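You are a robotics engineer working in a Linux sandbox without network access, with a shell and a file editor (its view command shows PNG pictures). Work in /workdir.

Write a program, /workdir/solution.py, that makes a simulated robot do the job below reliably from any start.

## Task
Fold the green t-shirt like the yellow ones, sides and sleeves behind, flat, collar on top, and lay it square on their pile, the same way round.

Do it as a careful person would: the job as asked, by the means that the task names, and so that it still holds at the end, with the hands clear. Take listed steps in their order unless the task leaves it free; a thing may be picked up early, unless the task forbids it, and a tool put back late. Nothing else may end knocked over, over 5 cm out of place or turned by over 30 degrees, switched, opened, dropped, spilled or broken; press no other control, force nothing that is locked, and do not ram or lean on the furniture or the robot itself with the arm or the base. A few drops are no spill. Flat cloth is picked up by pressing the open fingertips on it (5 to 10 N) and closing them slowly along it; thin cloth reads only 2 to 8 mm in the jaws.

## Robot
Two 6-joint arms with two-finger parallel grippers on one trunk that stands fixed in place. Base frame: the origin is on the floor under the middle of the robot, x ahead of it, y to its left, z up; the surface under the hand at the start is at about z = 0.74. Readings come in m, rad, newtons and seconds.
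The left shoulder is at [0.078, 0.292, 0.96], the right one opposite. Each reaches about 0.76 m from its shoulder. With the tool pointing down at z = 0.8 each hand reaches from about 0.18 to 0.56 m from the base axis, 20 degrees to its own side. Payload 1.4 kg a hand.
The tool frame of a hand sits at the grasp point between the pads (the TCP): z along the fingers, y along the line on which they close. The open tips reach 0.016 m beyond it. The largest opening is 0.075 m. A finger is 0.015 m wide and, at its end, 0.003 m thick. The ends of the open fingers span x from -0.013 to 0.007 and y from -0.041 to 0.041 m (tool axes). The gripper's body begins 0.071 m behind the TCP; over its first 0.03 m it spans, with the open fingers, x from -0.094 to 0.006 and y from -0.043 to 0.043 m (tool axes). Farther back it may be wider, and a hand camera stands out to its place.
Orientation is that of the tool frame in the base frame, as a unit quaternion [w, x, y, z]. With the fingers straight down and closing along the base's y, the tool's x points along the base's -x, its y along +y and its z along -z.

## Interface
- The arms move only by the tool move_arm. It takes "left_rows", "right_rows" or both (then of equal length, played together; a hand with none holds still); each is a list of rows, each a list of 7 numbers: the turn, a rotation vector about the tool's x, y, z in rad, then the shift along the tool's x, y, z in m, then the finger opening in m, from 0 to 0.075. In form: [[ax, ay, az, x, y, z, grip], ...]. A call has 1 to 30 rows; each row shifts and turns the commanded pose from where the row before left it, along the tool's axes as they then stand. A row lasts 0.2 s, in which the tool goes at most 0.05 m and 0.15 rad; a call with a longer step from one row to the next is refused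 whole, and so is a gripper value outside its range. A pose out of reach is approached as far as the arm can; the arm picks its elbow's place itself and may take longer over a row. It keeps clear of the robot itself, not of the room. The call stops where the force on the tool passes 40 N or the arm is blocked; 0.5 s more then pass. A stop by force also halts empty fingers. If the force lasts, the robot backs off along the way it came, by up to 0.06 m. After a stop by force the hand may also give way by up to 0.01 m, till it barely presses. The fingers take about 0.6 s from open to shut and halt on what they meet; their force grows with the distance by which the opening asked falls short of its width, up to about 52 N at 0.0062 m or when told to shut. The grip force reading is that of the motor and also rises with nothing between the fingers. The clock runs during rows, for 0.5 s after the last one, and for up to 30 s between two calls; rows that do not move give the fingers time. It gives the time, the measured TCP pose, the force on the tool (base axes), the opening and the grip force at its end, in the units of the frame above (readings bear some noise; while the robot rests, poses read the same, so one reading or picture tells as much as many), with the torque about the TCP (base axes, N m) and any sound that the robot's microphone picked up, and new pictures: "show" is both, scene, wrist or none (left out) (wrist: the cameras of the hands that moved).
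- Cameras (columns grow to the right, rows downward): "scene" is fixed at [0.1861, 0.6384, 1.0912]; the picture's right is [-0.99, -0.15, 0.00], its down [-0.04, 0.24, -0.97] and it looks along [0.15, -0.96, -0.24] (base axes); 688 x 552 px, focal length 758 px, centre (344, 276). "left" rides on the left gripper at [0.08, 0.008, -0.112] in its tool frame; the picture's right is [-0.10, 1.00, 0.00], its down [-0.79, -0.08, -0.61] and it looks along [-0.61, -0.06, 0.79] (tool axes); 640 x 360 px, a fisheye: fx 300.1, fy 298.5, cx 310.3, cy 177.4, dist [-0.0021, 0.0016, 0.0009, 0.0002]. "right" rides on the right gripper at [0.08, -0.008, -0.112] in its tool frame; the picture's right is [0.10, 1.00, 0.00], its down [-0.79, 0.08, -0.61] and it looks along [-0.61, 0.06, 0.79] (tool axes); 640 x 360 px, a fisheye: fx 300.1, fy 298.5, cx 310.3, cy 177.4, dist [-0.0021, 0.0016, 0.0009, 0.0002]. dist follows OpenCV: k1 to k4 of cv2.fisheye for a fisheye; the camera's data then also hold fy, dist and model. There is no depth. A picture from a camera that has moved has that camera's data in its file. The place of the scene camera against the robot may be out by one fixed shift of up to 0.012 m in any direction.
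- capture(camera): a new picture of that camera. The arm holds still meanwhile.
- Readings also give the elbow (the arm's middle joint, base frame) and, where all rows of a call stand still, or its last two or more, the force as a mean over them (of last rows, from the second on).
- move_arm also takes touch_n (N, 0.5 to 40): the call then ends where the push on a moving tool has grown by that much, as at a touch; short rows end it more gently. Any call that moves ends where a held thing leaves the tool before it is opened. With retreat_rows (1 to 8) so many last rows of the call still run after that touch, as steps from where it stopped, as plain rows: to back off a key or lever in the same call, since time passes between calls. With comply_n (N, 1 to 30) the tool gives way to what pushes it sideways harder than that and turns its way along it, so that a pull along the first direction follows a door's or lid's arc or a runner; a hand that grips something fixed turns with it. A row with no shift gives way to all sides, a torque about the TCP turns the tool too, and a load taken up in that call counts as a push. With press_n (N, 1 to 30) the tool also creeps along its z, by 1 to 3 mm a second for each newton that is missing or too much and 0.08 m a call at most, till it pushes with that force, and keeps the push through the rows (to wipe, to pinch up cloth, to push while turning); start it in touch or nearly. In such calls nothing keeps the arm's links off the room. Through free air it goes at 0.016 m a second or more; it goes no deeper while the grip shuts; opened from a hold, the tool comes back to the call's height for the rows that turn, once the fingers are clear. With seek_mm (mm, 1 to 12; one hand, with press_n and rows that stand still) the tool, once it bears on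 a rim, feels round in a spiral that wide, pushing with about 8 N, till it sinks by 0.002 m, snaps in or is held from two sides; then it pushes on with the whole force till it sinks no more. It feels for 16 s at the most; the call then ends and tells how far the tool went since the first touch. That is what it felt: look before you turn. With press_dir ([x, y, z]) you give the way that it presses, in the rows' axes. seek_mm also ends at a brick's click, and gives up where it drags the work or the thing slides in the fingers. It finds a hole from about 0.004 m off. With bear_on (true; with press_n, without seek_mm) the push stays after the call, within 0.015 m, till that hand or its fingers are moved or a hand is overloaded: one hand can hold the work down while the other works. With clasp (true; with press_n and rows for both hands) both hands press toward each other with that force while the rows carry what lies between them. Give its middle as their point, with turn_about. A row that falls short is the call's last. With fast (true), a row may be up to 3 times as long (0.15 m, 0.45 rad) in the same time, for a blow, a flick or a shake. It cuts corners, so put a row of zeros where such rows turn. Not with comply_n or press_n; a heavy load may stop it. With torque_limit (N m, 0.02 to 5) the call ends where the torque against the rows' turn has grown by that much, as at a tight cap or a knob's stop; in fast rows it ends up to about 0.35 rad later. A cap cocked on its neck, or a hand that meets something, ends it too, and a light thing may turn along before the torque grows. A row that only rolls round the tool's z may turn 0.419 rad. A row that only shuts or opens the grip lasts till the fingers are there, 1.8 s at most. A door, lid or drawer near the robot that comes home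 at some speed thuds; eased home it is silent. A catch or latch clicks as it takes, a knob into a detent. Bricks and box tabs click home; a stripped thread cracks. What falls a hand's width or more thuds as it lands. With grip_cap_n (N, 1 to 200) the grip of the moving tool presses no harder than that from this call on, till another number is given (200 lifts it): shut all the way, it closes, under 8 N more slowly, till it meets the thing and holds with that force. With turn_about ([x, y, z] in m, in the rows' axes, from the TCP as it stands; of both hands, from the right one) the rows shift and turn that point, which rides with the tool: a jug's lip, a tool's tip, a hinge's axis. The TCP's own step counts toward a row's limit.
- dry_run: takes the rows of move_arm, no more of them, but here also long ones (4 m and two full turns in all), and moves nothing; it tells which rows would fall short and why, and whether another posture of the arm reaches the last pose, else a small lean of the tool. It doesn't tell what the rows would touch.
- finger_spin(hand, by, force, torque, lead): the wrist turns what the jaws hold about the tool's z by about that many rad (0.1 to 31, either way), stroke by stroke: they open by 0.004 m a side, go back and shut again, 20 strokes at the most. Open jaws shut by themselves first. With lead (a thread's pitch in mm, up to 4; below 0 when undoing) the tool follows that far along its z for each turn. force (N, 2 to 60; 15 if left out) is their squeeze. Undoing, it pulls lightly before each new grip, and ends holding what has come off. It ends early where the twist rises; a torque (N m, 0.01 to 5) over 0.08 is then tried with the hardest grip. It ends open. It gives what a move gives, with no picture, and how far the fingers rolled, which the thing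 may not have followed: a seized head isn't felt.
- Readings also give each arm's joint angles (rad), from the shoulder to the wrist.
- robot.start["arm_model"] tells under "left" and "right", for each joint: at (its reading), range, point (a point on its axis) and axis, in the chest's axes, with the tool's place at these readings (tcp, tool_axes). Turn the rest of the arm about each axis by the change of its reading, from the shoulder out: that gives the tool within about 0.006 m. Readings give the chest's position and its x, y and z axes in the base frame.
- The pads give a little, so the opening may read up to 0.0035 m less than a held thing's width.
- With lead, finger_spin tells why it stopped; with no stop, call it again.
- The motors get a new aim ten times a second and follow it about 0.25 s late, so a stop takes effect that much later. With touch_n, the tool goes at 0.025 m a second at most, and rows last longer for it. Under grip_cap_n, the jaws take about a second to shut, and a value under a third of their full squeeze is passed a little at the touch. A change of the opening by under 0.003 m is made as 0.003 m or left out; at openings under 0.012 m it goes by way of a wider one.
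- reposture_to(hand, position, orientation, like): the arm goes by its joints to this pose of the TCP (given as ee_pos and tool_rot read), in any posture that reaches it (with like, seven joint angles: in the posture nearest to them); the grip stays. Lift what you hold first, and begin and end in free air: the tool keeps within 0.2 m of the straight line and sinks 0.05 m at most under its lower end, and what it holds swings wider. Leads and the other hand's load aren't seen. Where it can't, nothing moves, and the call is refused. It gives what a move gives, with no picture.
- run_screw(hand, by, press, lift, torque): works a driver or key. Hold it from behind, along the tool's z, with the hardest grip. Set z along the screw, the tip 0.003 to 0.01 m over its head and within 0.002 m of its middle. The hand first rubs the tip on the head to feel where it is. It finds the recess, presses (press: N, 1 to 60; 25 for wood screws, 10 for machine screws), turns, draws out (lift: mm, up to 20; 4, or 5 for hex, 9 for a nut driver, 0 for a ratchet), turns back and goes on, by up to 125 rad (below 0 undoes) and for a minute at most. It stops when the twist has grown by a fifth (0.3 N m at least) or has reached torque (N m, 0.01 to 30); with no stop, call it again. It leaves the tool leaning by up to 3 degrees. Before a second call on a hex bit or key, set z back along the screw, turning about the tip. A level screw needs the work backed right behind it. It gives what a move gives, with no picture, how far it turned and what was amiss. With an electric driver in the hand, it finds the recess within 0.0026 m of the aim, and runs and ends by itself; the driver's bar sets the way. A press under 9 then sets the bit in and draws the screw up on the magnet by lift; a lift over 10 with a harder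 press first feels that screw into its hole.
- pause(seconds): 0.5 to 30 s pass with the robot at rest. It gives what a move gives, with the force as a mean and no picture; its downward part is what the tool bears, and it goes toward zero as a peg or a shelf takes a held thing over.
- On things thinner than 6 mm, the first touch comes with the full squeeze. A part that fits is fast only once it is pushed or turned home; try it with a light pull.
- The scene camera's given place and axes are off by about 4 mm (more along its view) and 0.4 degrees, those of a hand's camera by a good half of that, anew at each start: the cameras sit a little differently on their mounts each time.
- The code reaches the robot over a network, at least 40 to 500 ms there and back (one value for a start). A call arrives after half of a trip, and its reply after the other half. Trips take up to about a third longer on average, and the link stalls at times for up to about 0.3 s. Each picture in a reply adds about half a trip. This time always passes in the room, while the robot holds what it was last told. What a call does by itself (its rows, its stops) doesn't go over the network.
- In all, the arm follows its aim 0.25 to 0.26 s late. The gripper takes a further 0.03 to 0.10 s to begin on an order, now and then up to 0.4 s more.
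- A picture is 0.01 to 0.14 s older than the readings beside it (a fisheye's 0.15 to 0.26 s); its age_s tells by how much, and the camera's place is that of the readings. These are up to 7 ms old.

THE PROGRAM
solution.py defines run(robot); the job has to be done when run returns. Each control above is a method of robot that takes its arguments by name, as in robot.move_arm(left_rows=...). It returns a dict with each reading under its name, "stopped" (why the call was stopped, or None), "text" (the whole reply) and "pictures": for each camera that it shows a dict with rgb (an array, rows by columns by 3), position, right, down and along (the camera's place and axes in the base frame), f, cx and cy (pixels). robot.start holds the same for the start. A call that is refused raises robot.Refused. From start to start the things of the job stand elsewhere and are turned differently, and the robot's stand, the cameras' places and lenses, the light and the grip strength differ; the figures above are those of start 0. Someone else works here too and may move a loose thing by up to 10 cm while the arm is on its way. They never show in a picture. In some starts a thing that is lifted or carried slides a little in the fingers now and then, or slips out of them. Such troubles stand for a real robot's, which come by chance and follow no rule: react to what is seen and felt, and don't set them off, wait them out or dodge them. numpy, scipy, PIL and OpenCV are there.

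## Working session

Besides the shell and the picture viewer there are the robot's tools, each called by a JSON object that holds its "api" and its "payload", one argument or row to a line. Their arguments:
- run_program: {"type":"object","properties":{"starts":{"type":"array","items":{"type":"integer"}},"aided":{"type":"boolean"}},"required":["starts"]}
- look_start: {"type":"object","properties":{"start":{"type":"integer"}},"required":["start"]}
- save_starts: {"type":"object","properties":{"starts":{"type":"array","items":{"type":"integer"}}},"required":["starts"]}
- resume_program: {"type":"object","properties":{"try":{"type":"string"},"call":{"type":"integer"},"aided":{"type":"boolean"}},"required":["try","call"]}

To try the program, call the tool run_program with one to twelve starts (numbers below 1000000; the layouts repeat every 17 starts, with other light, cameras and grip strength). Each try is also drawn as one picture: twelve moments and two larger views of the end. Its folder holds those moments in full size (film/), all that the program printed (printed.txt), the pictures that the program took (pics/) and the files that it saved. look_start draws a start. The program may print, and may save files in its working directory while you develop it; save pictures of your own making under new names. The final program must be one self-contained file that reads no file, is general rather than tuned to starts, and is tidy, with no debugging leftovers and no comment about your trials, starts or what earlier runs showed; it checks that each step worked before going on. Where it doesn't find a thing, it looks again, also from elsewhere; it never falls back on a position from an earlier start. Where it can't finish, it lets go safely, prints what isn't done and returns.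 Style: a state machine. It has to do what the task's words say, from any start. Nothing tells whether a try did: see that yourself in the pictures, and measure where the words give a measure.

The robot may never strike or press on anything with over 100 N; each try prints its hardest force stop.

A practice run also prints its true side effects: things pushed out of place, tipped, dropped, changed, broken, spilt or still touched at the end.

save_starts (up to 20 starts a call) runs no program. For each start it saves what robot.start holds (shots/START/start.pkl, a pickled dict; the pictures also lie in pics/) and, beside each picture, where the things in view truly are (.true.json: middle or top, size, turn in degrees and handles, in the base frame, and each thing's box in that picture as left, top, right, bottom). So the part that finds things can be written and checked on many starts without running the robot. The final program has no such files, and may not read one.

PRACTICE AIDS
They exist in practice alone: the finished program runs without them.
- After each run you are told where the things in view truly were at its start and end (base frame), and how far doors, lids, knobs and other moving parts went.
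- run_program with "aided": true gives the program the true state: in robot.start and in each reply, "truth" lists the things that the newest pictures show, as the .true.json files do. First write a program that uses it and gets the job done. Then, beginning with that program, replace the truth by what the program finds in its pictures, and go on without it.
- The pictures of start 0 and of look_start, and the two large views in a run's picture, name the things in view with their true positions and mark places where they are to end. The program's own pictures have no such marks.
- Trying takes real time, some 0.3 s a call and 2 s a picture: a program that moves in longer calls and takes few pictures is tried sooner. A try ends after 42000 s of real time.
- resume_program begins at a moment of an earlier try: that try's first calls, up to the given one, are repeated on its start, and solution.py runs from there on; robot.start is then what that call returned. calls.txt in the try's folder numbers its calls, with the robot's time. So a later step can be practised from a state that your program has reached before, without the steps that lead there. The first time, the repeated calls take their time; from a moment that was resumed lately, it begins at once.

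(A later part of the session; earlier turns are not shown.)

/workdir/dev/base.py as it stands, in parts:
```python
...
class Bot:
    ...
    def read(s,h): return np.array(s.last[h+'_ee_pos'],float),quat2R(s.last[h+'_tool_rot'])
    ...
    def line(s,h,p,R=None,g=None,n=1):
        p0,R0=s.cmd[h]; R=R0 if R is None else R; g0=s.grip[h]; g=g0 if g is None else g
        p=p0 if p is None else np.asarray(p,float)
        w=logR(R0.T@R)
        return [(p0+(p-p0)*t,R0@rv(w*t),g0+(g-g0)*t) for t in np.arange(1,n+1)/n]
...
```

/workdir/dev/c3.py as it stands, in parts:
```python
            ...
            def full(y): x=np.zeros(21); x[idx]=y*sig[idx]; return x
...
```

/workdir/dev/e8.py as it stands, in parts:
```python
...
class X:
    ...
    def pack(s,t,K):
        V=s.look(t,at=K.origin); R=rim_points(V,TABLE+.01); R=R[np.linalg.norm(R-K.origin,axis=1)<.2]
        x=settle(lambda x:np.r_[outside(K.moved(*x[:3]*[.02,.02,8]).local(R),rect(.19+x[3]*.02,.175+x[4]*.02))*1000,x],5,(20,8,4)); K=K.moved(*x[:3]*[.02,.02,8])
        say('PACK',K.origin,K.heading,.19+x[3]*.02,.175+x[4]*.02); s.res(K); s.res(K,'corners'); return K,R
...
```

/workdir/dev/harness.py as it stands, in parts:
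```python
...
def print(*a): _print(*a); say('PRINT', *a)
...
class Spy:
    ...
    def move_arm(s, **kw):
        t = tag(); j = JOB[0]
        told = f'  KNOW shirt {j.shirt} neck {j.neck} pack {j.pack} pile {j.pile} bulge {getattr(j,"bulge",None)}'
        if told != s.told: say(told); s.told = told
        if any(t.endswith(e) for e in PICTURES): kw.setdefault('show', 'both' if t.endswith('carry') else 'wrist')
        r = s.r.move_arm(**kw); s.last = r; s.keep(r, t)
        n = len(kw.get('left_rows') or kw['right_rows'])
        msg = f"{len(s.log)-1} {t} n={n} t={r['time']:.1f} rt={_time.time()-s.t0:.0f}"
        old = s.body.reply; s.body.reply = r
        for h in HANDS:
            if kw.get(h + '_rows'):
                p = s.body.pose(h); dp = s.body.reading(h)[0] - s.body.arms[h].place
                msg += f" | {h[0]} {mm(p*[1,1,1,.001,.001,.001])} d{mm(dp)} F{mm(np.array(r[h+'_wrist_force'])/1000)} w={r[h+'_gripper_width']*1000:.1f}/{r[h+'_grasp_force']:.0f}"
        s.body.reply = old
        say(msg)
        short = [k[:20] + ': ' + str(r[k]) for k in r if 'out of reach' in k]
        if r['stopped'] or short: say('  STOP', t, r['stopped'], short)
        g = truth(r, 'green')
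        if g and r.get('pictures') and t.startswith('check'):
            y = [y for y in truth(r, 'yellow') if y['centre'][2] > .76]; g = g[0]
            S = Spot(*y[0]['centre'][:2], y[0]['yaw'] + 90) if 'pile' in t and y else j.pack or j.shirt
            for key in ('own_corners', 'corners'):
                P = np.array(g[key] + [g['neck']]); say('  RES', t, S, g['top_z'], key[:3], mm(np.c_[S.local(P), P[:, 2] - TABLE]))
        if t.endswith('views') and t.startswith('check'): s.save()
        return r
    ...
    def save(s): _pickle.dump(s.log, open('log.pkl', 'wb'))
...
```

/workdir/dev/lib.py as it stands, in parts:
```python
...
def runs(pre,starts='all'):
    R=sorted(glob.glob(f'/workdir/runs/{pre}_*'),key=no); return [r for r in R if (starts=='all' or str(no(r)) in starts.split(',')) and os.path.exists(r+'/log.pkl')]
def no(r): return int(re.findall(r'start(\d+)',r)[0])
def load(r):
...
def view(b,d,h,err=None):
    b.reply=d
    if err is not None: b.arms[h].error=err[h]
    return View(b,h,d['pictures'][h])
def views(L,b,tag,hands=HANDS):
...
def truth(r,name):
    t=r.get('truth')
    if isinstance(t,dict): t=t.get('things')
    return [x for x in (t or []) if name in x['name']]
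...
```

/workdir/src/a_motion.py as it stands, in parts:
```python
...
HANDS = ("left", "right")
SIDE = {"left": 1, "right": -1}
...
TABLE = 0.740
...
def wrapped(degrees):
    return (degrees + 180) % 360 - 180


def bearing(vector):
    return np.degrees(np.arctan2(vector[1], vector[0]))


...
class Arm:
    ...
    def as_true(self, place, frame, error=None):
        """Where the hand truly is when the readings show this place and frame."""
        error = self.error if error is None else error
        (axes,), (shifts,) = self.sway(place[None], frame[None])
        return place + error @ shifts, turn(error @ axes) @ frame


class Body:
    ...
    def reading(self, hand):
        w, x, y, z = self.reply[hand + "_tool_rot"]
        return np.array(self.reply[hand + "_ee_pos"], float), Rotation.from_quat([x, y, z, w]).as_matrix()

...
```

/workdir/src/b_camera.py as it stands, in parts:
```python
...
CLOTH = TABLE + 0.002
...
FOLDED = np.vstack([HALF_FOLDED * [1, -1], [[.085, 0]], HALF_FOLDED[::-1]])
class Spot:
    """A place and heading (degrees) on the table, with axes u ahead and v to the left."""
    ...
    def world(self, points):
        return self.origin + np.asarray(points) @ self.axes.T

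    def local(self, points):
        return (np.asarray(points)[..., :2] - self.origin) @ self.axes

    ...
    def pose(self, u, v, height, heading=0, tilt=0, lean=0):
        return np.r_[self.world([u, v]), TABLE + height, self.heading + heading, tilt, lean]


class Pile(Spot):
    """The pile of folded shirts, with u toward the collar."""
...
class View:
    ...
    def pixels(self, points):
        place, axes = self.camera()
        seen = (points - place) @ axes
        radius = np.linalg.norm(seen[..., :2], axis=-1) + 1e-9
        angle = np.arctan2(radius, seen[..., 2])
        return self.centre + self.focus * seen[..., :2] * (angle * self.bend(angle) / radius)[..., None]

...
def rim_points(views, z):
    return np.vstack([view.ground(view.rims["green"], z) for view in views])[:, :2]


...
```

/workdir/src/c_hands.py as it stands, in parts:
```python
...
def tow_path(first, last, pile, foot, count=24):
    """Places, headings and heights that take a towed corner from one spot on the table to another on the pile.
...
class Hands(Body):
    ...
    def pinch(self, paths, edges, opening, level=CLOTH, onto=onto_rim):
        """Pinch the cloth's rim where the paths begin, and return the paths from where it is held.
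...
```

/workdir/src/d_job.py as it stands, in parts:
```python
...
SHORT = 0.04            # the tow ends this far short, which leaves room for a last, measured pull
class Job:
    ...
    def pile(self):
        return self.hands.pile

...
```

```bash
cd /workdir && for k in 5150 5158 5172 5197 5217 5258 5300; do echo $k; grep "\(tow1\|square1\).\(pinch.still\|carry\|catch_up\)" runs/017_start$k/say.txt | sed 's/rt=[0-9]* //' | cut -c1-150; done; head -5 runs/017_start5217/calls.txt | cut -c1-200; cat dev/r2.py | head -40
```

```text
5150
64 tow1.pinch.still n=1 t=127.3 | r [385,94,748,112,1,7] d[-2,-1,3] F[-4,-4,9] w=6.3/31
65 tow1.carry n=22 t=133.3 | r [652,-240,763,34,10,31] d[4,3,-1] F[-5,0,1] w=5.4/54
66 tow1.carry n=21 t=138.4 | r [423,-532,799,-51,16,14] d[-1,5,-9] F[2,-2,-1] w=5.1/54
67 tow1.catch_up n=1 t=139.5 | r [426,-543,808,-52,16,15] d[2,1,-9] F[0,0,-2] w=5.1/54
78 square1.pinch.still n=1 t=156.6 | r [435,-459,783,-99,2,-1] d[7,-1,5] F[-1,0,8] w=5.1/54
79 square1.carry n=5 t=158.4 | r [391,-447,796,-99,10,0] d[-8,3,-4] F[1,0,0] w=4.9/54
80 square1.catch_up n=1 t=159.5 | r [405,-455,804,-99,12,0] d[-2,-1,-1] F[-2,2,0] w=4.8/54
5158
66 tow1.pinch.still n=1 t=135.3 | r [408,80,751,112,1,8] d[0,-1,4] F[-1,-1,8] w=5.4/52
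67 tow1.carry n=29 t=142.7 | r [371,-420,805,-21,21,7] d[2,7,-3] F[2,1,1] w=4.8/52
68 tow1.catch_up n=1 t=144.4 | r [374,-431,808,-21,21,9] d[6,4,-5] F[-2,1,1] w=4.8/52
79 square1.pinch.still n=1 t=164.1 | r [345,-405,784,-59,1,0] d[2,0,4] F[2,-1,8] w=3.4/52
80 square1.carry n=4 t=166.0 | r [318,-413,801,-60,10,-1] d[-4,0,0] F[1,0,-1] w=3.2/52
81 square1.catch_up n=1 t=167.4 | r [324,-414,802,-59,11,0] d[-2,-1,1] F[-2,2,0] w=3.2/51
5172
58 tow1.pinch.still n=1 t=127.3 | r [388,81,750,125,1,13] d[-4,-3,3] F[2,0,11] w=4.8/58
59 tow1.carry n=17 t=132.7 | r [512,-200,764,26,18,14] d[-1,3,-10] F[4,0,0] w=4.4/58
60 tow1.carry n=16 t=137.2 | r [314,-452,802,-36,20,7] d[6,6,-6] F[0,1,0] w=4.1/58
61 tow1.catch_up n=1 t=138.8 | r [310,-462,806,-36,20,8] d[9,4,-9] F[1,0,-1] w=4.1/58
72 square1.pinch.still n=1 t=163.0 | r [301,-428,785,-73,0,-1] d[4,1,2] F[-1,1,7] w=6.5/32
73 square1.carry n=4 t=164.9 | r [262,-444,806,-75,10,0] d[-2,-1,-1] F[2,-1,0] w=6.5/32
5197
64 tow1.pinch.still n=1 t=117.6 | r [412,68,748,109,1,8] d[-3,-2,3] F[1,2,11] w=4.2/59
65 tow1.carry n=17 t=122.6 | r [476,-227,782,21,24,9] d[-1,0,-9] F[4,0,-2] w=3.8/60
66 tow1.carry n=16 t=126.7 | r [280,-460,802,-35,21,7] d[1,7,-6] F[1,0,0] w=3.8/59
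67 tow1.catch_up n=1 t=127.9 | r [281,-471,808,-35,21,9] d[3,4,-7] F[1,1,0] w=3.8/59
78 square1.pinch.still n=1 t=144.7 | r [268,-447,787,-74,1,0] d[2,0,3] F[0,0,5] w=5.1/59
79 square1.carry n=5 t=146.5 | r [230,-464,808,-76,11,0] d[-2,-1,-1] F[2,-1,-1] w=5.1/59
5217
58 tow1.pinch.still n=1 t=95.8 | r [378,91,748,122,1,7] d[-2,-4,3] F[-1,-3,9] w=6.7/33
59 tow1.carry n=17 t=100.3 | r [498,-195,769,32,22,10] d[-2,0,-8] F[3,0,-1] w=6.1/30
60 tow1.carry n=16 t=104.1 | r [393,-487,805,-12,21,8] d[2,5,-4] F[0,1,0] w=6.1/30
61 tow1.catch_up n=1 t=105.2 | r [394,-495,807,-11,20,9] d[5,3,-6] F[0,1,0] w=5.9/30
72 square1.pinch.still n=1 t=120.5 | r [363,-455,784,-54,1,0] d[1,0,3] F[0,0,8] w=4.0/54
73 square1.carry n=6 t=122.3 | r [318,-488,799,-54,10,0] d[-2,-3,-2] F[2,-1,-1] w=4.0/54
74 square1.catch_up n=1 t=123.2 | r [320,-486,800,-53,11,0] d[-2,-4,-3] F[1,-1,-1] w=4.0/54
5258
64 tow1.pinch.still n=1 t=144.6 | r [405,68,749,110,1,10] d[-5,-5,3] F[2,0,11] w=4.9/50
65 tow1.carry n=17 t=149.5 | r [530,-231,775,26,20,12] d[-2,-1,-10] F[5,-1,-1] w=4.6/50
66 tow1.carry n=16 t=154.1 | r [409,-524,805,-22,21,8] d[-1,6,-4] F[0,0,1] w=4.6/50
67 tow1.catch_up n=1 t=155.8 | r [414,-532,807,-21,20,9] d[2,3,-6] F[-2,3,0] w=4.6/50
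78 square1.pinch.still n=1 t=176.4 | r [389,-513,786,-56,1,0] d[1,2,4] F[0,0,10] w=4.6/51
79 square1.carry n=4 t=178.4 | r [358,-531,804,-57,10,0] d[-5,-3,-4] F[2,-2,-1] w=4.6/50
80 square1.catch_up n=1 t=180.2 | r [365,-529,808,-55,11,1] d[-3,-4,-5] F[0,0,-1] w=4.6/50
5300
64 tow1.pinch.still n=1 t=112.2 | r [393,95,748,119,1,7] d[-1,-4,3] F[-4,-4,8] w=5.0/51
65 tow1.carry n=19 t=117.4 | r [599,-191,758,32,14,22] d[0,2,-7] F[6,0,0] w=4.7/51
66 tow1.carry n=19 t=122.0 | r [422,-507,802,-33,20,8] d[4,5,-7] F[1,-2,-1] w=4.7/51
67 tow1.catch_up n=1 t=123.0 | r [423,-517,808,-34,20,9] d[8,1,-8] F[0,1,-2] w=4.7/51
78 square1.pinch.still n=1 t=139.6 | r [401,-476,784,-72,1,0] d[5,1,4] F[1,-1,10] w=4.4/51
79 square1.carry n=4 t=141.1 | r [367,-483,798,-74,10,-1] d[-2,1,-3] F[2,-2,-2] w=4.3/51
1 1.7 s move_arm
2 2.5 s move_arm
3 4.3 s move_arm
4 5.1 s move_arm
5 7.9 s move_arm

def run_no(): return int(_os.getcwd().split('/')[-1].split('_')[0])
class Y2(Y):
    def tow(s,K,R,opening=.055,inside=.018,high=.03):
        b=s.b; Q=s.Q; C=s.corner(K,R,-137); tag('watch'); s.go({'left':np.array([.50,.22,.93,-100,0,28])})
        P=b.plan({'right':C.pose(-inside,0,0,90,0,5)[None]},[[10,1,15]])[0]; s.contact('pack',P,opening,7,thick=.002); tag('pack shut'); b.still(P,[0.],show='both'); s.r.capture(camera='left')
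        p=s.here('right'); A=Spot(*p[:2],C.heading); off=p[3]-A.heading; B=Q.moved(0,0,-137).moved(.118-inside-opening*.4,0)
        xy,th=trailer(A,B); left=np.linalg.norm(np.diff(xy,axis=0),axis=1).sum()*np.linspace(1,0,21)
        z=np.minimum(np.minimum(Q.height+high,Q.height+.015+left*.4),.003+(left[0]-left)*1.2)
        W=np.c_[xy,TABLE+z,th+off,np.minimum(15,np.arange(21)*3),th*0+p[5]]
        for i,(a,c) in enumerate([(0,7),(7,14),(14,20)]):
            w=W[a:c+1].copy(); w[0]=s.here('right',w[0,3]); s.stage(f'carry{i}',w,[[.1,.1,.1],[12,20,20]],step=.018)
        s.release('pack',{'right':np.r_[B.axes@[.04,0],.012]},.035)
    def body(s):
        s.known(); K=Spot(.523,.08,0)
        if run_no()%2==0:
            K,R=s.pack('before',K); s.tow(K,R)
        else:
            K,R=s.twist('twist1','left',K,s.Q.moved(.01,.27,5),-45); s.haul(K,R)
        s.end()
Y=Y2
```

```bash
cd /workdir/dev && cat > c23.py <<'E'
from lib import *
from PIL import Image
# usage: c23.py RUN srcdir SHORT: planned tow paths in the pile frame
exec(open(f'/workdir/{sys.argv[2]}/c_hands.py').read()); SH=float(sys.argv[3]); ims=[]
for r in runs(sys.argv[1]):
    L,b=load(r); d=[d for d in L if d['tag']=='tow1.pinch.still'][-1]; b.reply=d; st=b.pose('right'); pack=Spot(*d['job']['pack']); pile=Pile(*d['job']['pile'])
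    held=pack.local(st)*.9; first=Spot(*st[:2],pack.heading+bearing(held)); last=Spot(*pile.world(held+[SH,0]),first.heading+wrapped(pile.heading-pack.heading+90)-90)
    a=[[.09,.11,.13,.15][no(r)//17%4]] if 'v10' in sys.argv[2] else []
    P,H,Z=tow_path(first,last,pile,b.arms['right'].foot,*a)
    im=np.full((400,460,3),255,np.uint8); px=lambda q:(np.array([380,300])-pile.local(q)[...,::-1]*620).astype(np.int32); B=np.array([[-1,-1],[1,-1],[1,1],[-1,1]])/2
    cv2.fillPoly(im,[px(pile.world(FOLDED))],(240,200,60))
    for i,(p,h,z) in enumerate(zip(P,H,Z)):
        cv2.circle(im,px(p).tolist(),int(z*60),(255,0,0),-1)
        if i%3==0:
            T=Spot(*p,h); c=(Spot(0,0,-bearing(held)).world(B*[.195,.18]-held)); c[:,0]=np.minimum(c[:,0]+.55*max(z-.03-.04*(i==24),0),.01); cv2.polylines(im,[px(T.world(c))],True,(0,140,0))
    y=[t for d in L for t in truth(d,'yellow') if t['centre'][2]>.76]; cv2.putText(im,f"{no(r)} moved {1000*np.linalg.norm(np.subtract(y[0]['centre'],y[-1]['centre'])):.0f}",(2,14),0,.5,(0,0,0),1); ims.append(im)
Image.fromarray(np.vstack([np.hstack(ims[i:i+4]) for i in range(0,12,4)])).save(os.environ.get('O','v')+'.png')
E
python c23.py 017 src .04; O=v2 python c23.py 016 src_v10 0; python - <<'E'
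from PIL import Image
a,b=Image.open('v.png'),Image.open('v2.png'); m=Image.new('RGB',(a.size[0],a.size[1]*2)); m.paste(a,(0,0)); m.paste(b,(0,a.size[1])); m.resize((1380,1800),Image.LANCZOS).save('v.png')
E
```

```text
(no output)
```

View /workdir/dev/v.png

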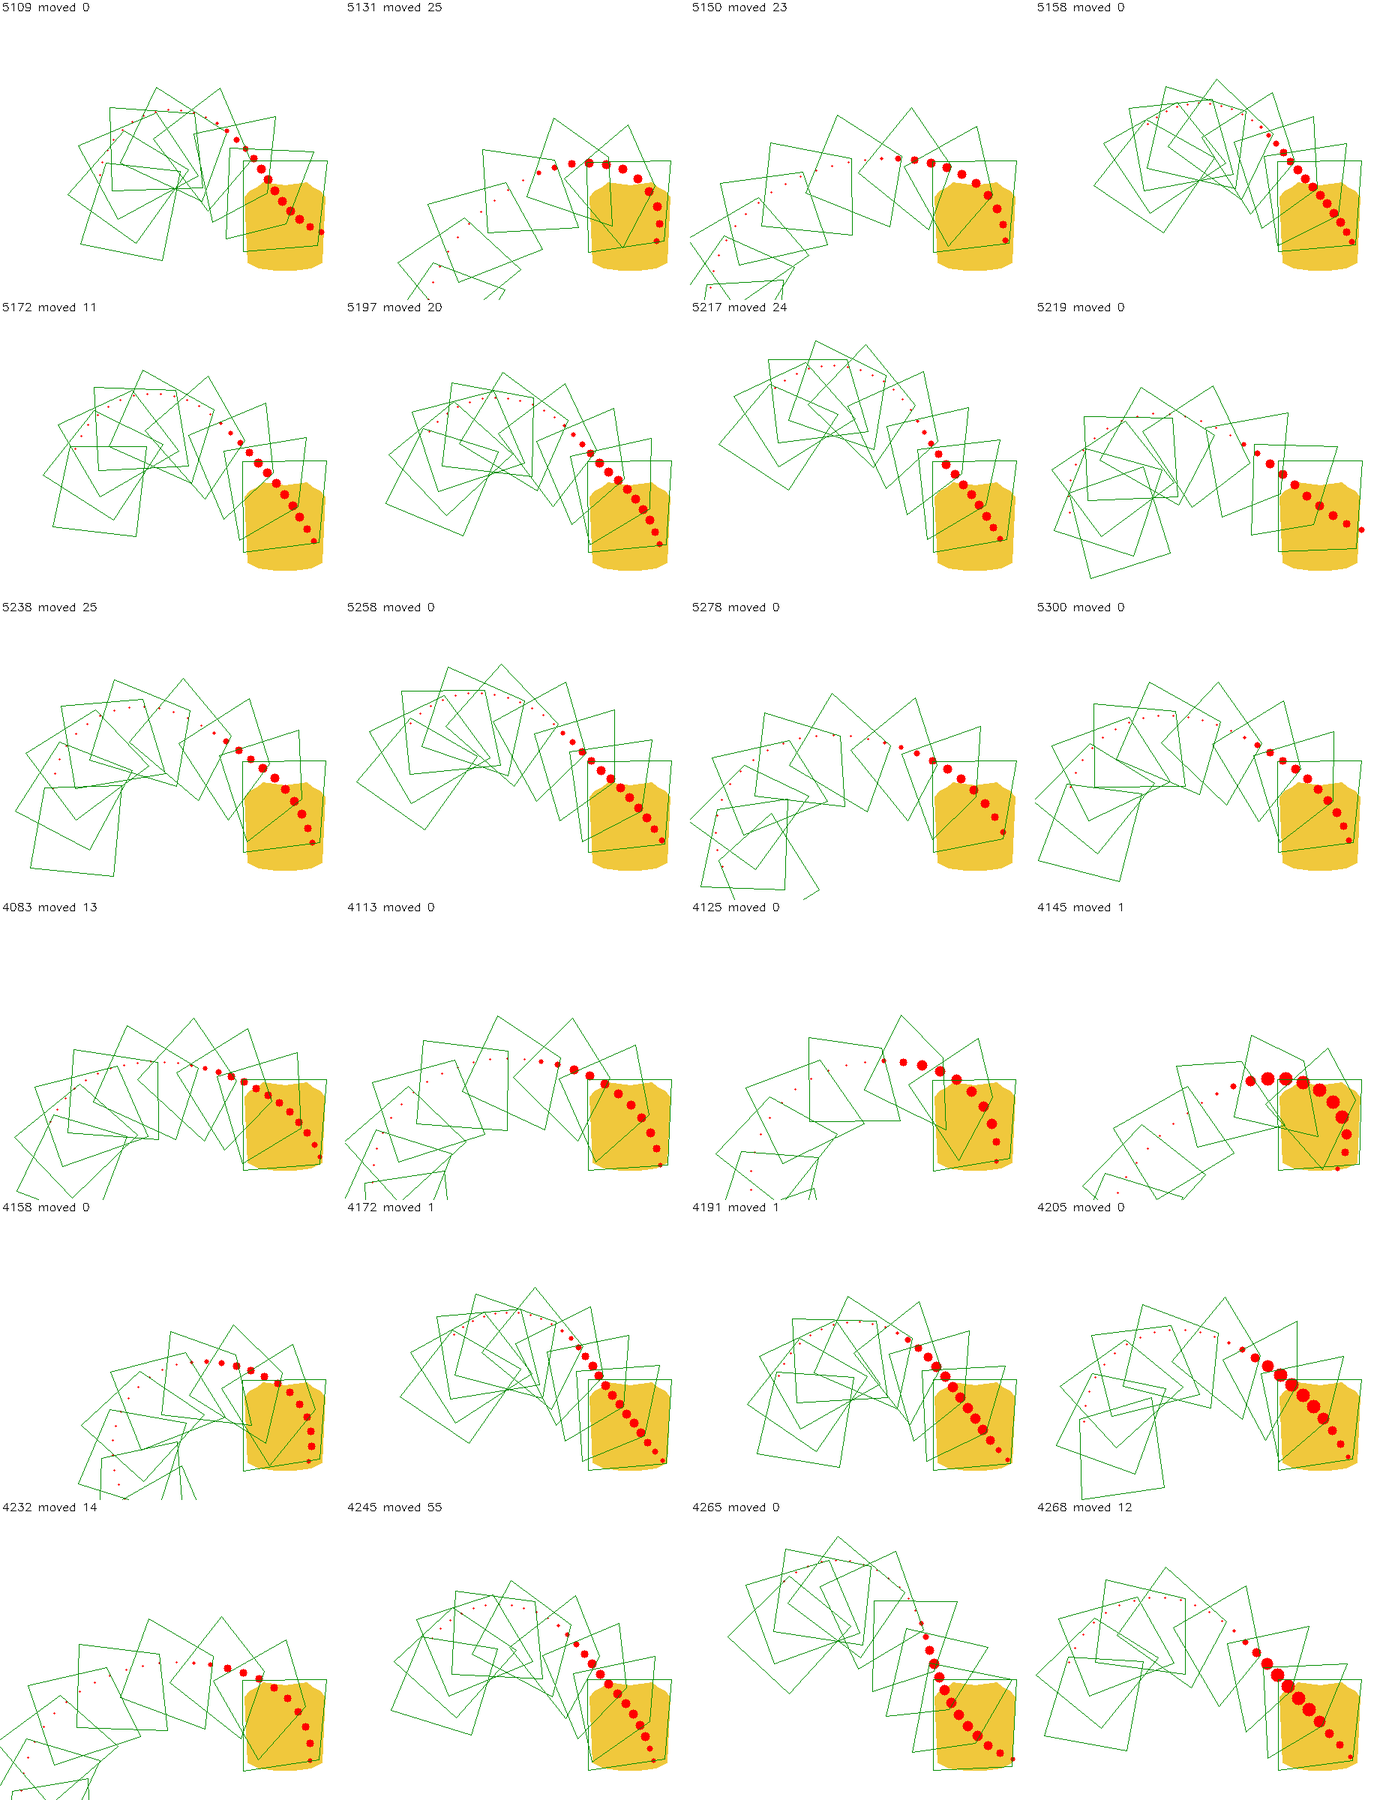

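```bash
cd /workdir
grep -v RES runs/017_start5109/say.txt | sed -n 8,62p | sed 's/rt=[0-9]* //' | cut -c1-175; cd dev; python top.py 4 017 5109 0.15,0.75,-0.25,0.36,0.0014 survey1.views check_shirt1.views check_shirt2.views check_shirt3.views; O=v2 python tags.py 3 330 017 5109 "fold_side2.pinch.views/left" "fold_side2.pinch.still/left" "fold_side2.carry/left" "fold_side2.pinch.views/right" "fold_side2.pinch.still/right" "fold_side2.carry/scene"
```

```text
7 survey1.go n=5 t=13.9 | l [423,168,977,-75,9,-4] d[-7,-2,-3] F[3,-2,0] w=20.0/0 | r [434,-171,983,80,-11,-5] d[4,-1,3] F[-2,-1,0] w=20.2/0
8 survey1.views n=1 t=15.0 | l [426,169,977,-77,9,-5] d[0,1,-1] F[3,-2,0] w=20.0/0 | r [432,-171,983,79,-10,-5] d[0,-1,2] F[-2,-1,-1] w=20.2/0
  KNOW shirt <0.327,0.088,10.1> neck None pack None pile <0.386,-0.283,19.2> bulge None
9 centre1.slide.hover.go n=5 t=18.8 | l [350,221,788,-37,1,1] d[-6,11,2] F[2,-1,-1] w=45.2/0 | r [392,-23,785,57,-1,1] d[-5,-6,-1] F[-1,0,0] w=45.2/0
10 centre1.slide.views n=1 t=20.1 | l [357,216,786,-36,1,3] d[4,1,-1] F[0,0,1] w=45.2/0 | r [394,-18,784,55,-1,3] d[0,2,-2] F[1,-1,1] w=45.2/0
11 centre1.slide.press n=4 t=22.4 | l [362,211,748,-34,0,4] d[5,1,3] F[1,0,0] w=45.2/0 | r [396,-16,745,54,0,3] d[-1,2,1] F[-1,-1,2] w=45.2/0
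12 centre1.slide.press n=5 t=24.5 | l [363,211,742,-34,0,5] d[6,1,-3] F[-1,1,6] w=45.0/0 | r [395,-16,744,54,0,3] d[-1,2,0] F[1,1,9] w=45.2/0
13 centre1.slide n=10 t=27.5 | l [307,155,744,-46,2,7] d[10,6,6] F[3,2,13] w=44.8/0 | r [299,-65,744,42,1,10] d[10,17,5] F[4,1,12] w=45.2/0
14 centre1.slide.rise n=2 t=29.0 | l [316,153,784,-45,0,9] d[9,-2,1] F[0,-1,-2] w=45.2/0 | r [301,-57,783,42,0,8] d[2,8,0] F[0,0,-2] w=45.2/0
  KNOW shirt <0.250,0.040,-1.0> neck None pack None pile <0.386,-0.283,19.2> bulge None
15 check_shirt1.go n=5 t=31.6 | l [451,205,984,-77,11,-3] d[0,-1,5] F[-3,2,-1] w=20.0/0 | r [449,-130,979,76,-11,-3] d[-2,4,0] F[-3,-3,-2] w=20.2/0
16 check_shirt1.views n=1 t=32.8 | l [450,207,984,-77,11,-3] d[-1,1,2] F[-3,2,-2] w=20.0/0 | r [447,-132,980,77,-10,-4] d[-2,1,0] F[0,0,0] w=20.2/0
  KNOW shirt <0.249,0.053,2.1> neck None pack None pile <0.386,-0.283,19.2> bulge None
17 fold_side1.pinch.hover.go n=8 t=36.6 | l [277,-76,783,-4,1,-5] d[0,9,2] F[-2,3,1] w=28.0/0 | r [534,-165,783,-26,-2,8] d[-8,-7,2] F[0,0,0] w=28.2/0
18 fold_side1.pinch.views n=1 t=37.8 | l [277,-81,783,-1,0,-4] d[1,-1,1] F[-2,3,0] w=28.0/0 | r [537,-162,782,-28,-1,9] d[-1,-1,1] F[1,0,1] w=28.2/0
19 fold_side1.pinch.press n=4 t=40.1 | l [279,-93,748,1,0,-4] d[2,1,3] F[1,1,0] w=28.0/0 | r [544,-154,748,-30,-1,8] d[-1,-2,3] F[0,0,0] w=28.2/0
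20 fold_side1.pinch.press n=5 t=42.5 | l [279,-94,745,1,0,-4] d[2,0,0] F[4,-1,10] w=28.0/0 | r [545,-154,741,-30,0,8] d[0,-2,-4] F[-4,-1,9] w=28.0/0
21 fold_side1.pinch.still n=1 t=44.3 | l [276,-91,745,1,1,-5] d[0,2,4] F[3,-2,10] w=0.0/44 | r [548,-150,741,-30,1,8] d[2,2,4] F[2,0,11] w=1.8/58
22 fold_side1.pinch.rise n=2 t=46.1 | l [277,-90,781,2,-3,-3] d[1,0,-4] F[2,-3,0] w=0.0/43
23 fold_side1.pinch.still n=1 t=47.5 | l [276,-91,781,2,-4,-3] d[1,0,-4] F[2,-3,0] w=36.0/0
24 fold_side1.pinch.views n=1 t=48.8 | l [276,-91,781,2,-4,-3] d[1,0,-4] F[2,-2,-1] w=36.0/0
25 fold_side1.pinch.press n=3 t=50.7 | l [277,-98,747,1,0,-5] d[0,-1,1] F[-1,3,1] w=36.0/0
26 fold_side1.pinch.press n=5 t=53.0 | l [277,-98,744,2,0,-5] d[0,-1,-1] F[0,2,10] w=36.0/0
27 fold_side1.pinch.still n=1 t=54.9 | l [274,-93,744,1,1,-6] d[-3,3,4] F[0,4,9] w=2.2/58
28 fold_side1.carry n=13 t=58.8 | l [273,-2,753,-5,-10,-2] d[-2,-1,-2] F[-1,0,1] w=2.2/58 | r [546,82,760,33,10,27] d[5,-5,1] F[-1,-1,1] w=1.8/58
29 fold_side1.release.still n=1 t=65.5 | l [272,-2,752,-5,-10,-2] d[-3,-2,-3] F[1,0,0] w=20.2/0 | r [547,85,760,34,10,28] d[6,-2,1] F[-3,-2,0] w=19.8/0
30 fold_side1.release n=3 t=67.5 | l [269,27,791,2,-13,-4] d[-2,-2,-7] F[1,-1,0] w=20.2/0 | r [552,111,798,29,21,31] d[6,-4,-6] F[5,4,0] w=19.8/0
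31 check_shirt2.go n=6 t=70.1 | l [443,217,969,-72,11,-3] d[-6,-2,-11] F[1,1,-1] w=20.2/0 | r [453,-86,955,74,-10,4] d[5,9,-4] F[2,2,2] w=19.8/0
32 check_shirt2.views n=1 t=71.3 | l [440,223,971,-76,10,-5] d[-6,4,-3] F[0,0,-1] w=20.2/0 | r [452,-92,956,76,-10,2] d[1,-1,-2] F[2,3,1] w=19.8/0
  KNOW shirt <0.240,0.035,2.5> neck None pack None pile <0.386,-0.283,19.2> bulge None
33 fold_side2.pinch.hover.go n=7 t=75.6 | l [503,279,783,32,2,6] d[-11,11,2] F[0,0,1] w=28.2/0 | r [258,162,778,163,1,24] d[-1,-11,-3] F[-2,-4,1] w=27.8/0
34 fold_side2.pinch.views n=1 t=76.8 | l [505,277,783,33,1,6] d[-4,4,0] F[-2,0,1] w=28.2/0 | r [257,163,778,164,0,25] d[-1,-4,-1] F[0,-1,1] w=27.8/0
35 fold_side2.pinch.press n=3 t=78.8 | l [509,273,747,34,1,6] d[-4,4,2] F[0,0,1] w=28.2/0 | r [257,168,753,164,0,25] d[-2,-5,5] F[-2,-4,8] w=27.8/0
36 fold_side2.pinch.press n=5 t=81.2 | l [509,272,741,34,1,6] d[-4,3,-5] F[-1,2,12] w=28.0/0 | r [257,168,753,164,1,25] d[-2,-5,5] F[-1,-2,8] w=27.8/0
37 fold_side2.pinch.still n=1 t=83.5 | l [513,268,740,34,-1,5] d[1,0,4] F[0,0,10] w=1.6/58 | r [255,167,753,164,1,26] d[-4,-6,3] F[-1,-3,10] w=2.2/42
38 fold_side2.carry n=13 t=87.7 | l [527,35,759,-19,-2,13] d[-3,4,-1] F[1,1,1] w=1.6/58 | r [261,58,752,168,-13,24] d[-3,-5,-3] F[1,0,6] w=2.2/41
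39 fold_side2.release.still n=1 t=89.6 | l [528,35,758,-20,-2,14] d[-2,4,-1] F[-5,3,1] w=20.4/0 | r [262,61,753,168,-14,24] d[-2,-2,-2] F[0,0,2] w=20.2/0
40 fold_side2.release n=3 t=91.7 | l [528,6,797,-20,-3,18] d[-1,1,-7] F[1,0,-1] w=20.4/0 | r [263,30,794,167,-13,24] d[-1,-1,-4] F[0,0,-1] w=20.2/0
41 check_strip1.go n=6 t=94.8 | l [440,187,955,-75,10,3] d[0,-2,-4] F[1,0,0] w=20.4/0 | r [447,-95,956,82,-10,3] d[7,6,-3] F[-2,-2,-2] w=20.2/0
42 check_strip1.views n=1 t=95.9 | l [439,189,955,-77,10,2] d[0,1,-2] F[2,0,-1] w=20.4/0 | r [442,-102,955,79,-10,2] d[-1,-3,-3] F[2,2,0] w=20.2/0
  KNOW shirt <0.236,0.035,5.5> neck <0.234,0.010,8.6> pack None pile <0.386,-0.283,19.2> bulge [ 0.336 -0.085]
43 fold_half1.pinch.hover.go n=5 t=99.6 | l [587,142,780,-68,0,21] d[-4,7,-2] F[-3,1,0] w=32.4/0 | r [604,-22,776,72,-1,37] d[-8,-19,-5] F[-3,-1,0] w=32.2/0
44 fold_half1.pinch.views n=1 t=100.7 | l [588,139,781,-68,0,22] d[-1,0,0] F[-5,1,0] w=32.4/0 | r [611,-14,782,73,-1,40] d[2,-2,3] F[-5,-2,0] w=32.2/0
45 fold_half1.pinch.press n=3 t=102.8 | l [574,129,751,-67,0,23] d[-2,1,2] F[0,0,2] w=32.4/0 | r [601,-3,753,74,0,41] d[2,-2,1] F[0,0,1] w=32.2/0
46 fold_half1.pinch.press n=5 t=105.2 | l [574,129,745,-67,0,23] d[-1,1,-5] F[0,1,9] w=32.4/1 | r [605,4,748,74,-1,43] d[6,5,-4] F[-1,-2,6] w=32.2/0
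47 fold_half1.pinch.still n=1 t=107.0 | l [574,126,744,-67,-1,24] d[-2,-3,3] F[-4,1,10] w=2.8/58 | r [596,5,746,75,2,42] d[-3,5,3] F[-6,-3,8] w=0.0/42
48 fold_half1.pinch.rise n=2 t=108.8 | r [602,9,780,74,0,42] d[5,3,-4] F[1,0,-1] w=0.0/42
49 fold_half1.pinch.still n=1 t=110.2 | r [599,7,781,74,0,42] d[3,2,-3] F[3,1,-2] w=40.0/0
50 fold_half1.pinch.views n=1 t=111.7 | r [599,7,782,74,0,42] d[3,2,-3] F[3,0,0] w=40.0/0
51 fold_half1.pinch.press n=3 t=113.5 | r [582,0,752,74,0,41] d[0,0,0] F[0,0,2] w=40.0/0
52 fold_half1.pinch.press n=5 t=115.7 | r [586,6,749,75,0,43] d[4,5,-3] F[-4,-3,8] w=40.0/0
53 fold_half1.pinch.still n=1 t=117.4 | r [586,8,749,75,0,43] d[4,7,4] F[1,-2,6] w=0.0/44
54 fold_half1.pinch.rise n=2 t=119.1 | r [592,8,780,74,0,44] d[5,0,-8] F[1,1,-1] w=0.0/44
55 fold_half1.pinch.still n=1 t=120.5 | r [589,8,780,74,0,43] d[3,0,-8] F[0,0,0] w=48.2/0
56 fold_half1.pinch.views n=1 t=121.9 | r [589,8,780,74,0,43] d[3,0,-8] F[2,0,0] w=48.2/0
(429, 1744, 3)
(1758, 660)
```

View /workdir/dev/v.png

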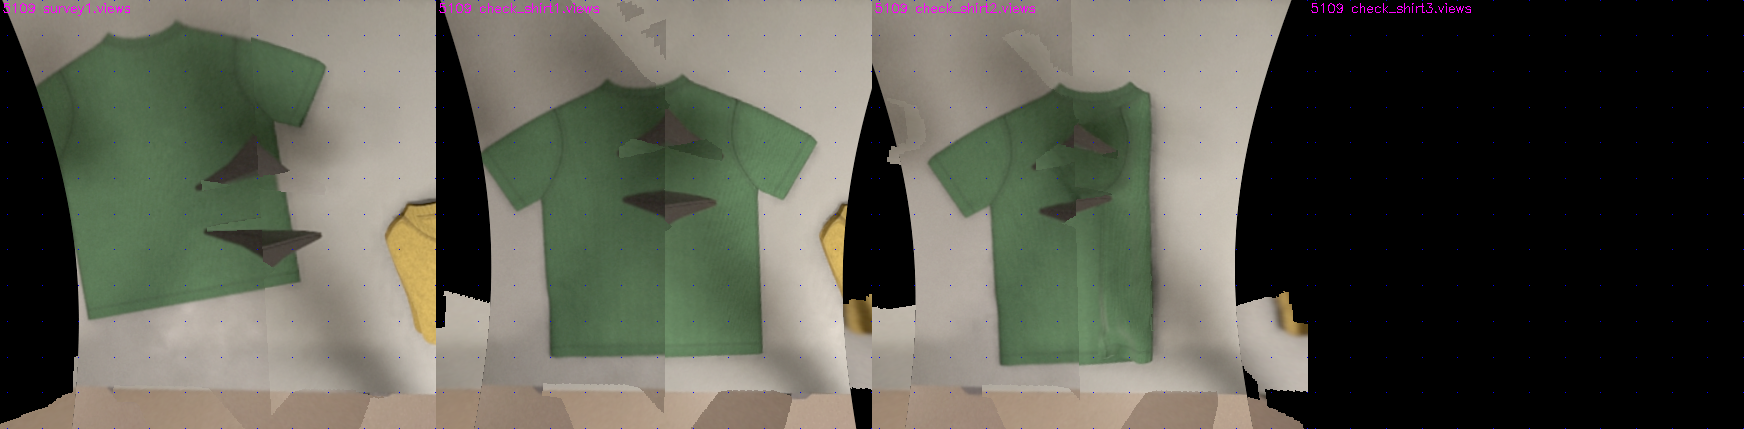

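View /workdir/dev/v2.png

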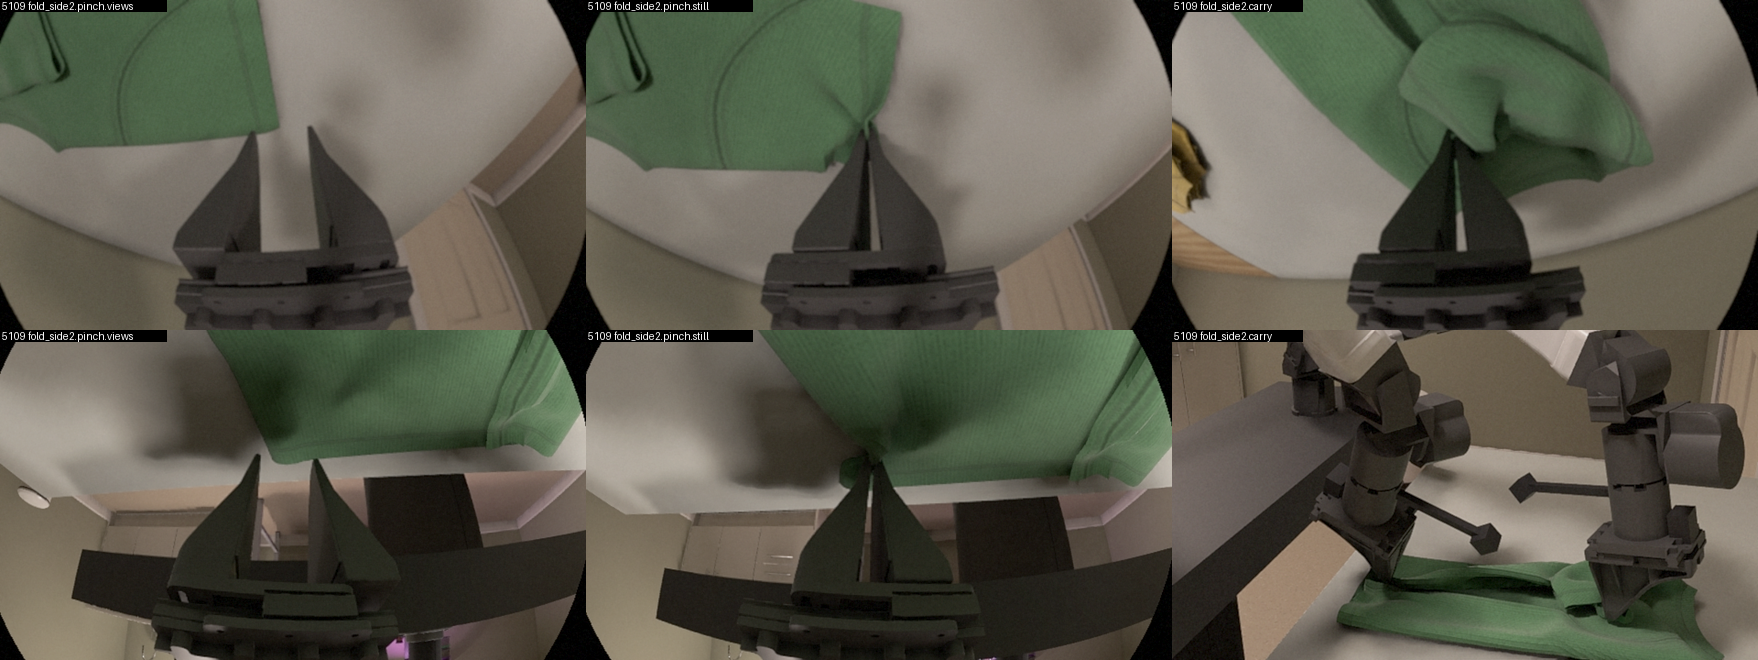

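```bash
cd /workdir/dev && cat > c24.py <<'E'
from lib import *
# usage: c24.py RUN: half widths of the strip (from the true neck) and full widths
for r in runs(*sys.argv[1:3]):
    L,b=load(r); i=[i for i,d in enumerate(L) if d['tag']=='check_strip1.views'][0]; d=L[i]; S=Spot(*L[i+1]['job']['shirt']); N=Spot(*L[i+1]['job']['neck']); g=truth(d,'green')
    nk=S.local(g[0]['neck'] if g else N.world([.382,0])); out={}
    for h in HANDS:
        P=S.local(rim_points([view(b,d,h)],TABLE+.007))-[0,nk[1]]; P=P[P[:,1]*SIDE[h]>.045]
        out[h]=np.array([np.median(abs(P[abs(P[:,0]-u)<.01,1])) if (abs(P[:,0]-u)<.01).any() else 0 for u in (.04,.12,.2,.26,.32,.355)])*1000
    print(no(r),'v',no(r)//17%12,'R',out['right'].round().astype(int),'L',out['left'].round().astype(int),'W',(out['left']+out['right']).round().astype(int),'neck est err %.0f'%(1000*(S.local(N.world([.382,0]))[1]-nk[1])))
E
python c24.py 016 2>/dev/null; python c24.py 017 2>/dev/null| awk '{print $3%3, $0}' | sort -s -k1,1
```

```text
4083 v 0 R [82 88 90 89 90 86] L [87 90 91 90 90 90] W [169 178 181 179 180 177] neck est err -2
4113 v 1 R [76 86 88 85 84 93] L [85 87 86 87 88 89] W [161 173 174 171 172 182] neck est err 7
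4125 v 2 R [69 70 69 70 73 74] L [78 80 83 85 88 87] W [147 150 153 155 160 161] neck est err -3
4145 v 3 R [89 88 84 80 75 86] L [71 78 84 88 91 92] W [160 166 168 167 166 178] neck est err 12
4158 v 4 R [82 83 83 79 79 77] L [89 90 87 87 87 87] W [171 173 170 166 166 163] neck est err 6
4172 v 5 R [78 85 88 88 92 92] L [81 88 86 88 92 93] W [160 173 174 177 184 184] neck est err 6
4191 v 6 R [ 76  82  87  88  96 100] L [73 79 82 80 77 75] W [150 161 169 168 174 175] neck est err -4
4205 v 7 R [77 83 85 85 91 90] L [55 66 73 79 83 87] W [132 149 159 164 174 177] neck est err -1
4232 v 8 R [87 92 91 91 95 93] L [67 71 70 70 70 67] W [153 163 162 161 165 160] neck est err -5
4245 v 9 R [83 88 89 90 89 92] L [75 76 76 78 81 81] W [158 163 165 167 169 173] neck est err 4
4265 v 10 R [68 69 69 70 69 73] L [110 113 111 110 109 106] W [178 182 180 179 178 179] neck est err 3
4268 v 11 R [82 82 80 76 77 75] L [81 87 88 88 88 86] W [163 168 168 164 165 161] neck est err -2
0 5109 v 0 R [75 79 83 84 89 88] L [60 61 57 55 61 64] W [135 139 140 139 150 152] neck est err -9
0 5158 v 3 R [77 79 80 79 84 87] L [ 85  91  96  99 100  98] W [162 169 176 177 184 184] neck est err -2
0 5217 v 6 R [79 81 83 84 90 92] L [73 81 87 89 89 86] W [152 161 169 173 179 178] neck est err -0
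0 5258 v 9 R [78 82 83 82 82 90] L [77 84 87 85 86 84] W [154 166 170 167 168 174] neck est err -3
1 5131 v 1 R [74 80 75 71 67 62] L [76 78 81 81 78 74] W [150 158 156 152 145 136] neck est err 5
1 5172 v 4 R [81 87 89 89 90 88] L [78 81 83 85 84 82] W [159 168 172 174 174 170] neck est err 1
1 5219 v 7 R [79 79 78 77 77 77] L [68 76 82 82 81 79] W [148 155 160 159 158 156] neck est err -3
1 5278 v 10 R [77 77 77 75 71 64] L [81 84 90 89 87 84] W [158 161 167 164 159 148] neck est err 5
2 5150 v 2 R [68 70 73 72 73 71] L [88 88 88 88 89 87] W [155 159 161 161 162 158] neck est err 3
2 5197 v 5 R [76 80 81 80 81 81] L [85 90 93 94 95 96] W [161 170 174 174 176 177] neck est err 2
2 5238 v 8 R [86 88 87 82 78 73] L [84 84 84 82 79 77] W [170 172 171 164 157 150] neck est err 1
2 5300 v 11 R [77 84 84 84 88 88] L [70 78 85 85 89 88] W [147 161 169 170 177 176] neck est err 2
```

```bash
cd /workdir/dev && cat > c25.py <<'E'
from lib import *
from PIL import Image
# usage: c25.py RUN state [z]: rectified close-ups before a pinch with rim points and the fingertips as pressed
ims=[]; res=.0005; N=220; st=sys.argv[2]; z=float(sys.argv[3]) if sys.argv[3:] else CLOTH+.001
for r in runs(sys.argv[1]):
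    L,b=load(r); I=[i for i,d in enumerate(L) if d['tag']==st+'.pinch.views']
    if not I: continue
    d=L[I[0]]; j=[j for j in range(I[0],len(L)) if L[j]['tag']==st+'.pinch.still']
    if not j: continue
    j=j[0]
    for h in HANDS:
        if h not in d['pictures']: continue
        v=view(b,d,h); b.reply=L[j-1]; pl,fr=b.arms[h].as_true(*b.reading(h)); w=L[j-1][h+'_gripper_width']; F=Spot(*b.pose(h)[:2],0)
        P=F.world(np.dstack(np.mgrid[N//2:-N//2:-1,N//2:-N//2:-1])*res); uv=v.pixels(np.dstack([P,P[...,0]*0+z])).astype(np.float32); im=cv2.remap(v.picture['rgb'],uv[...,0],uv[...,1],cv2.INTER_CUBIC)
        im=(255*(im/255)**.65).astype(np.uint8); px=lambda q:(N//2-F.local(q)[...,::-1]/res).astype(np.int32)
        for p in px(rim_points([v],z)): cv2.circle(im,p.tolist(),1,(0,0,255),-1)
        if st.startswith('fold_half'):
            c=[x for x in L[:I[0]] if re.fullmatch('check_strip..views',x['tag'])][-1]
            for p in px(rim_points([view(b,c,h)],z+.003)): cv2.circle(im,p.tolist(),1,(255,255,0),-1)
        for k in (1,-1):
            e=px(pl+np.array([[.007,k*w/2,.016],[-.013,k*w/2,.016]])@fr.T); cv2.line(im,e[0].tolist(),e[1].tolist(),(255,0,0),1); cv2.circle(im,e[0].tolist(),3,(255,0,0),-1)
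        cv2.putText(im,f"{no(r)} {h[0]} {1000*L[j][h+'_gripper_width']:.1f}",(2,14),0,.5,(160,0,160),1); ims.append(im)
ims+=[ims[0]*0]*(-len(ims)%8)
Image.fromarray(np.vstack([np.hstack(ims[i:i+8]) for i in range(0,len(ims),8)])).save(os.environ.get('O','v')+'.png')
E
python c25.py 017 fold_half1; O=v2 python c25.py 016 fold_half1; python - <<'E'
from PIL import Image
a,b=Image.open('v.png'),Image.open('v2.png'); m=Image.new('RGB',(a.size[0],a.size[1]*2)); m.paste(a,(0,0)); m.paste(b,(0,a.size[1])); m.save('v.png')
E
```

```text
(no output)
```

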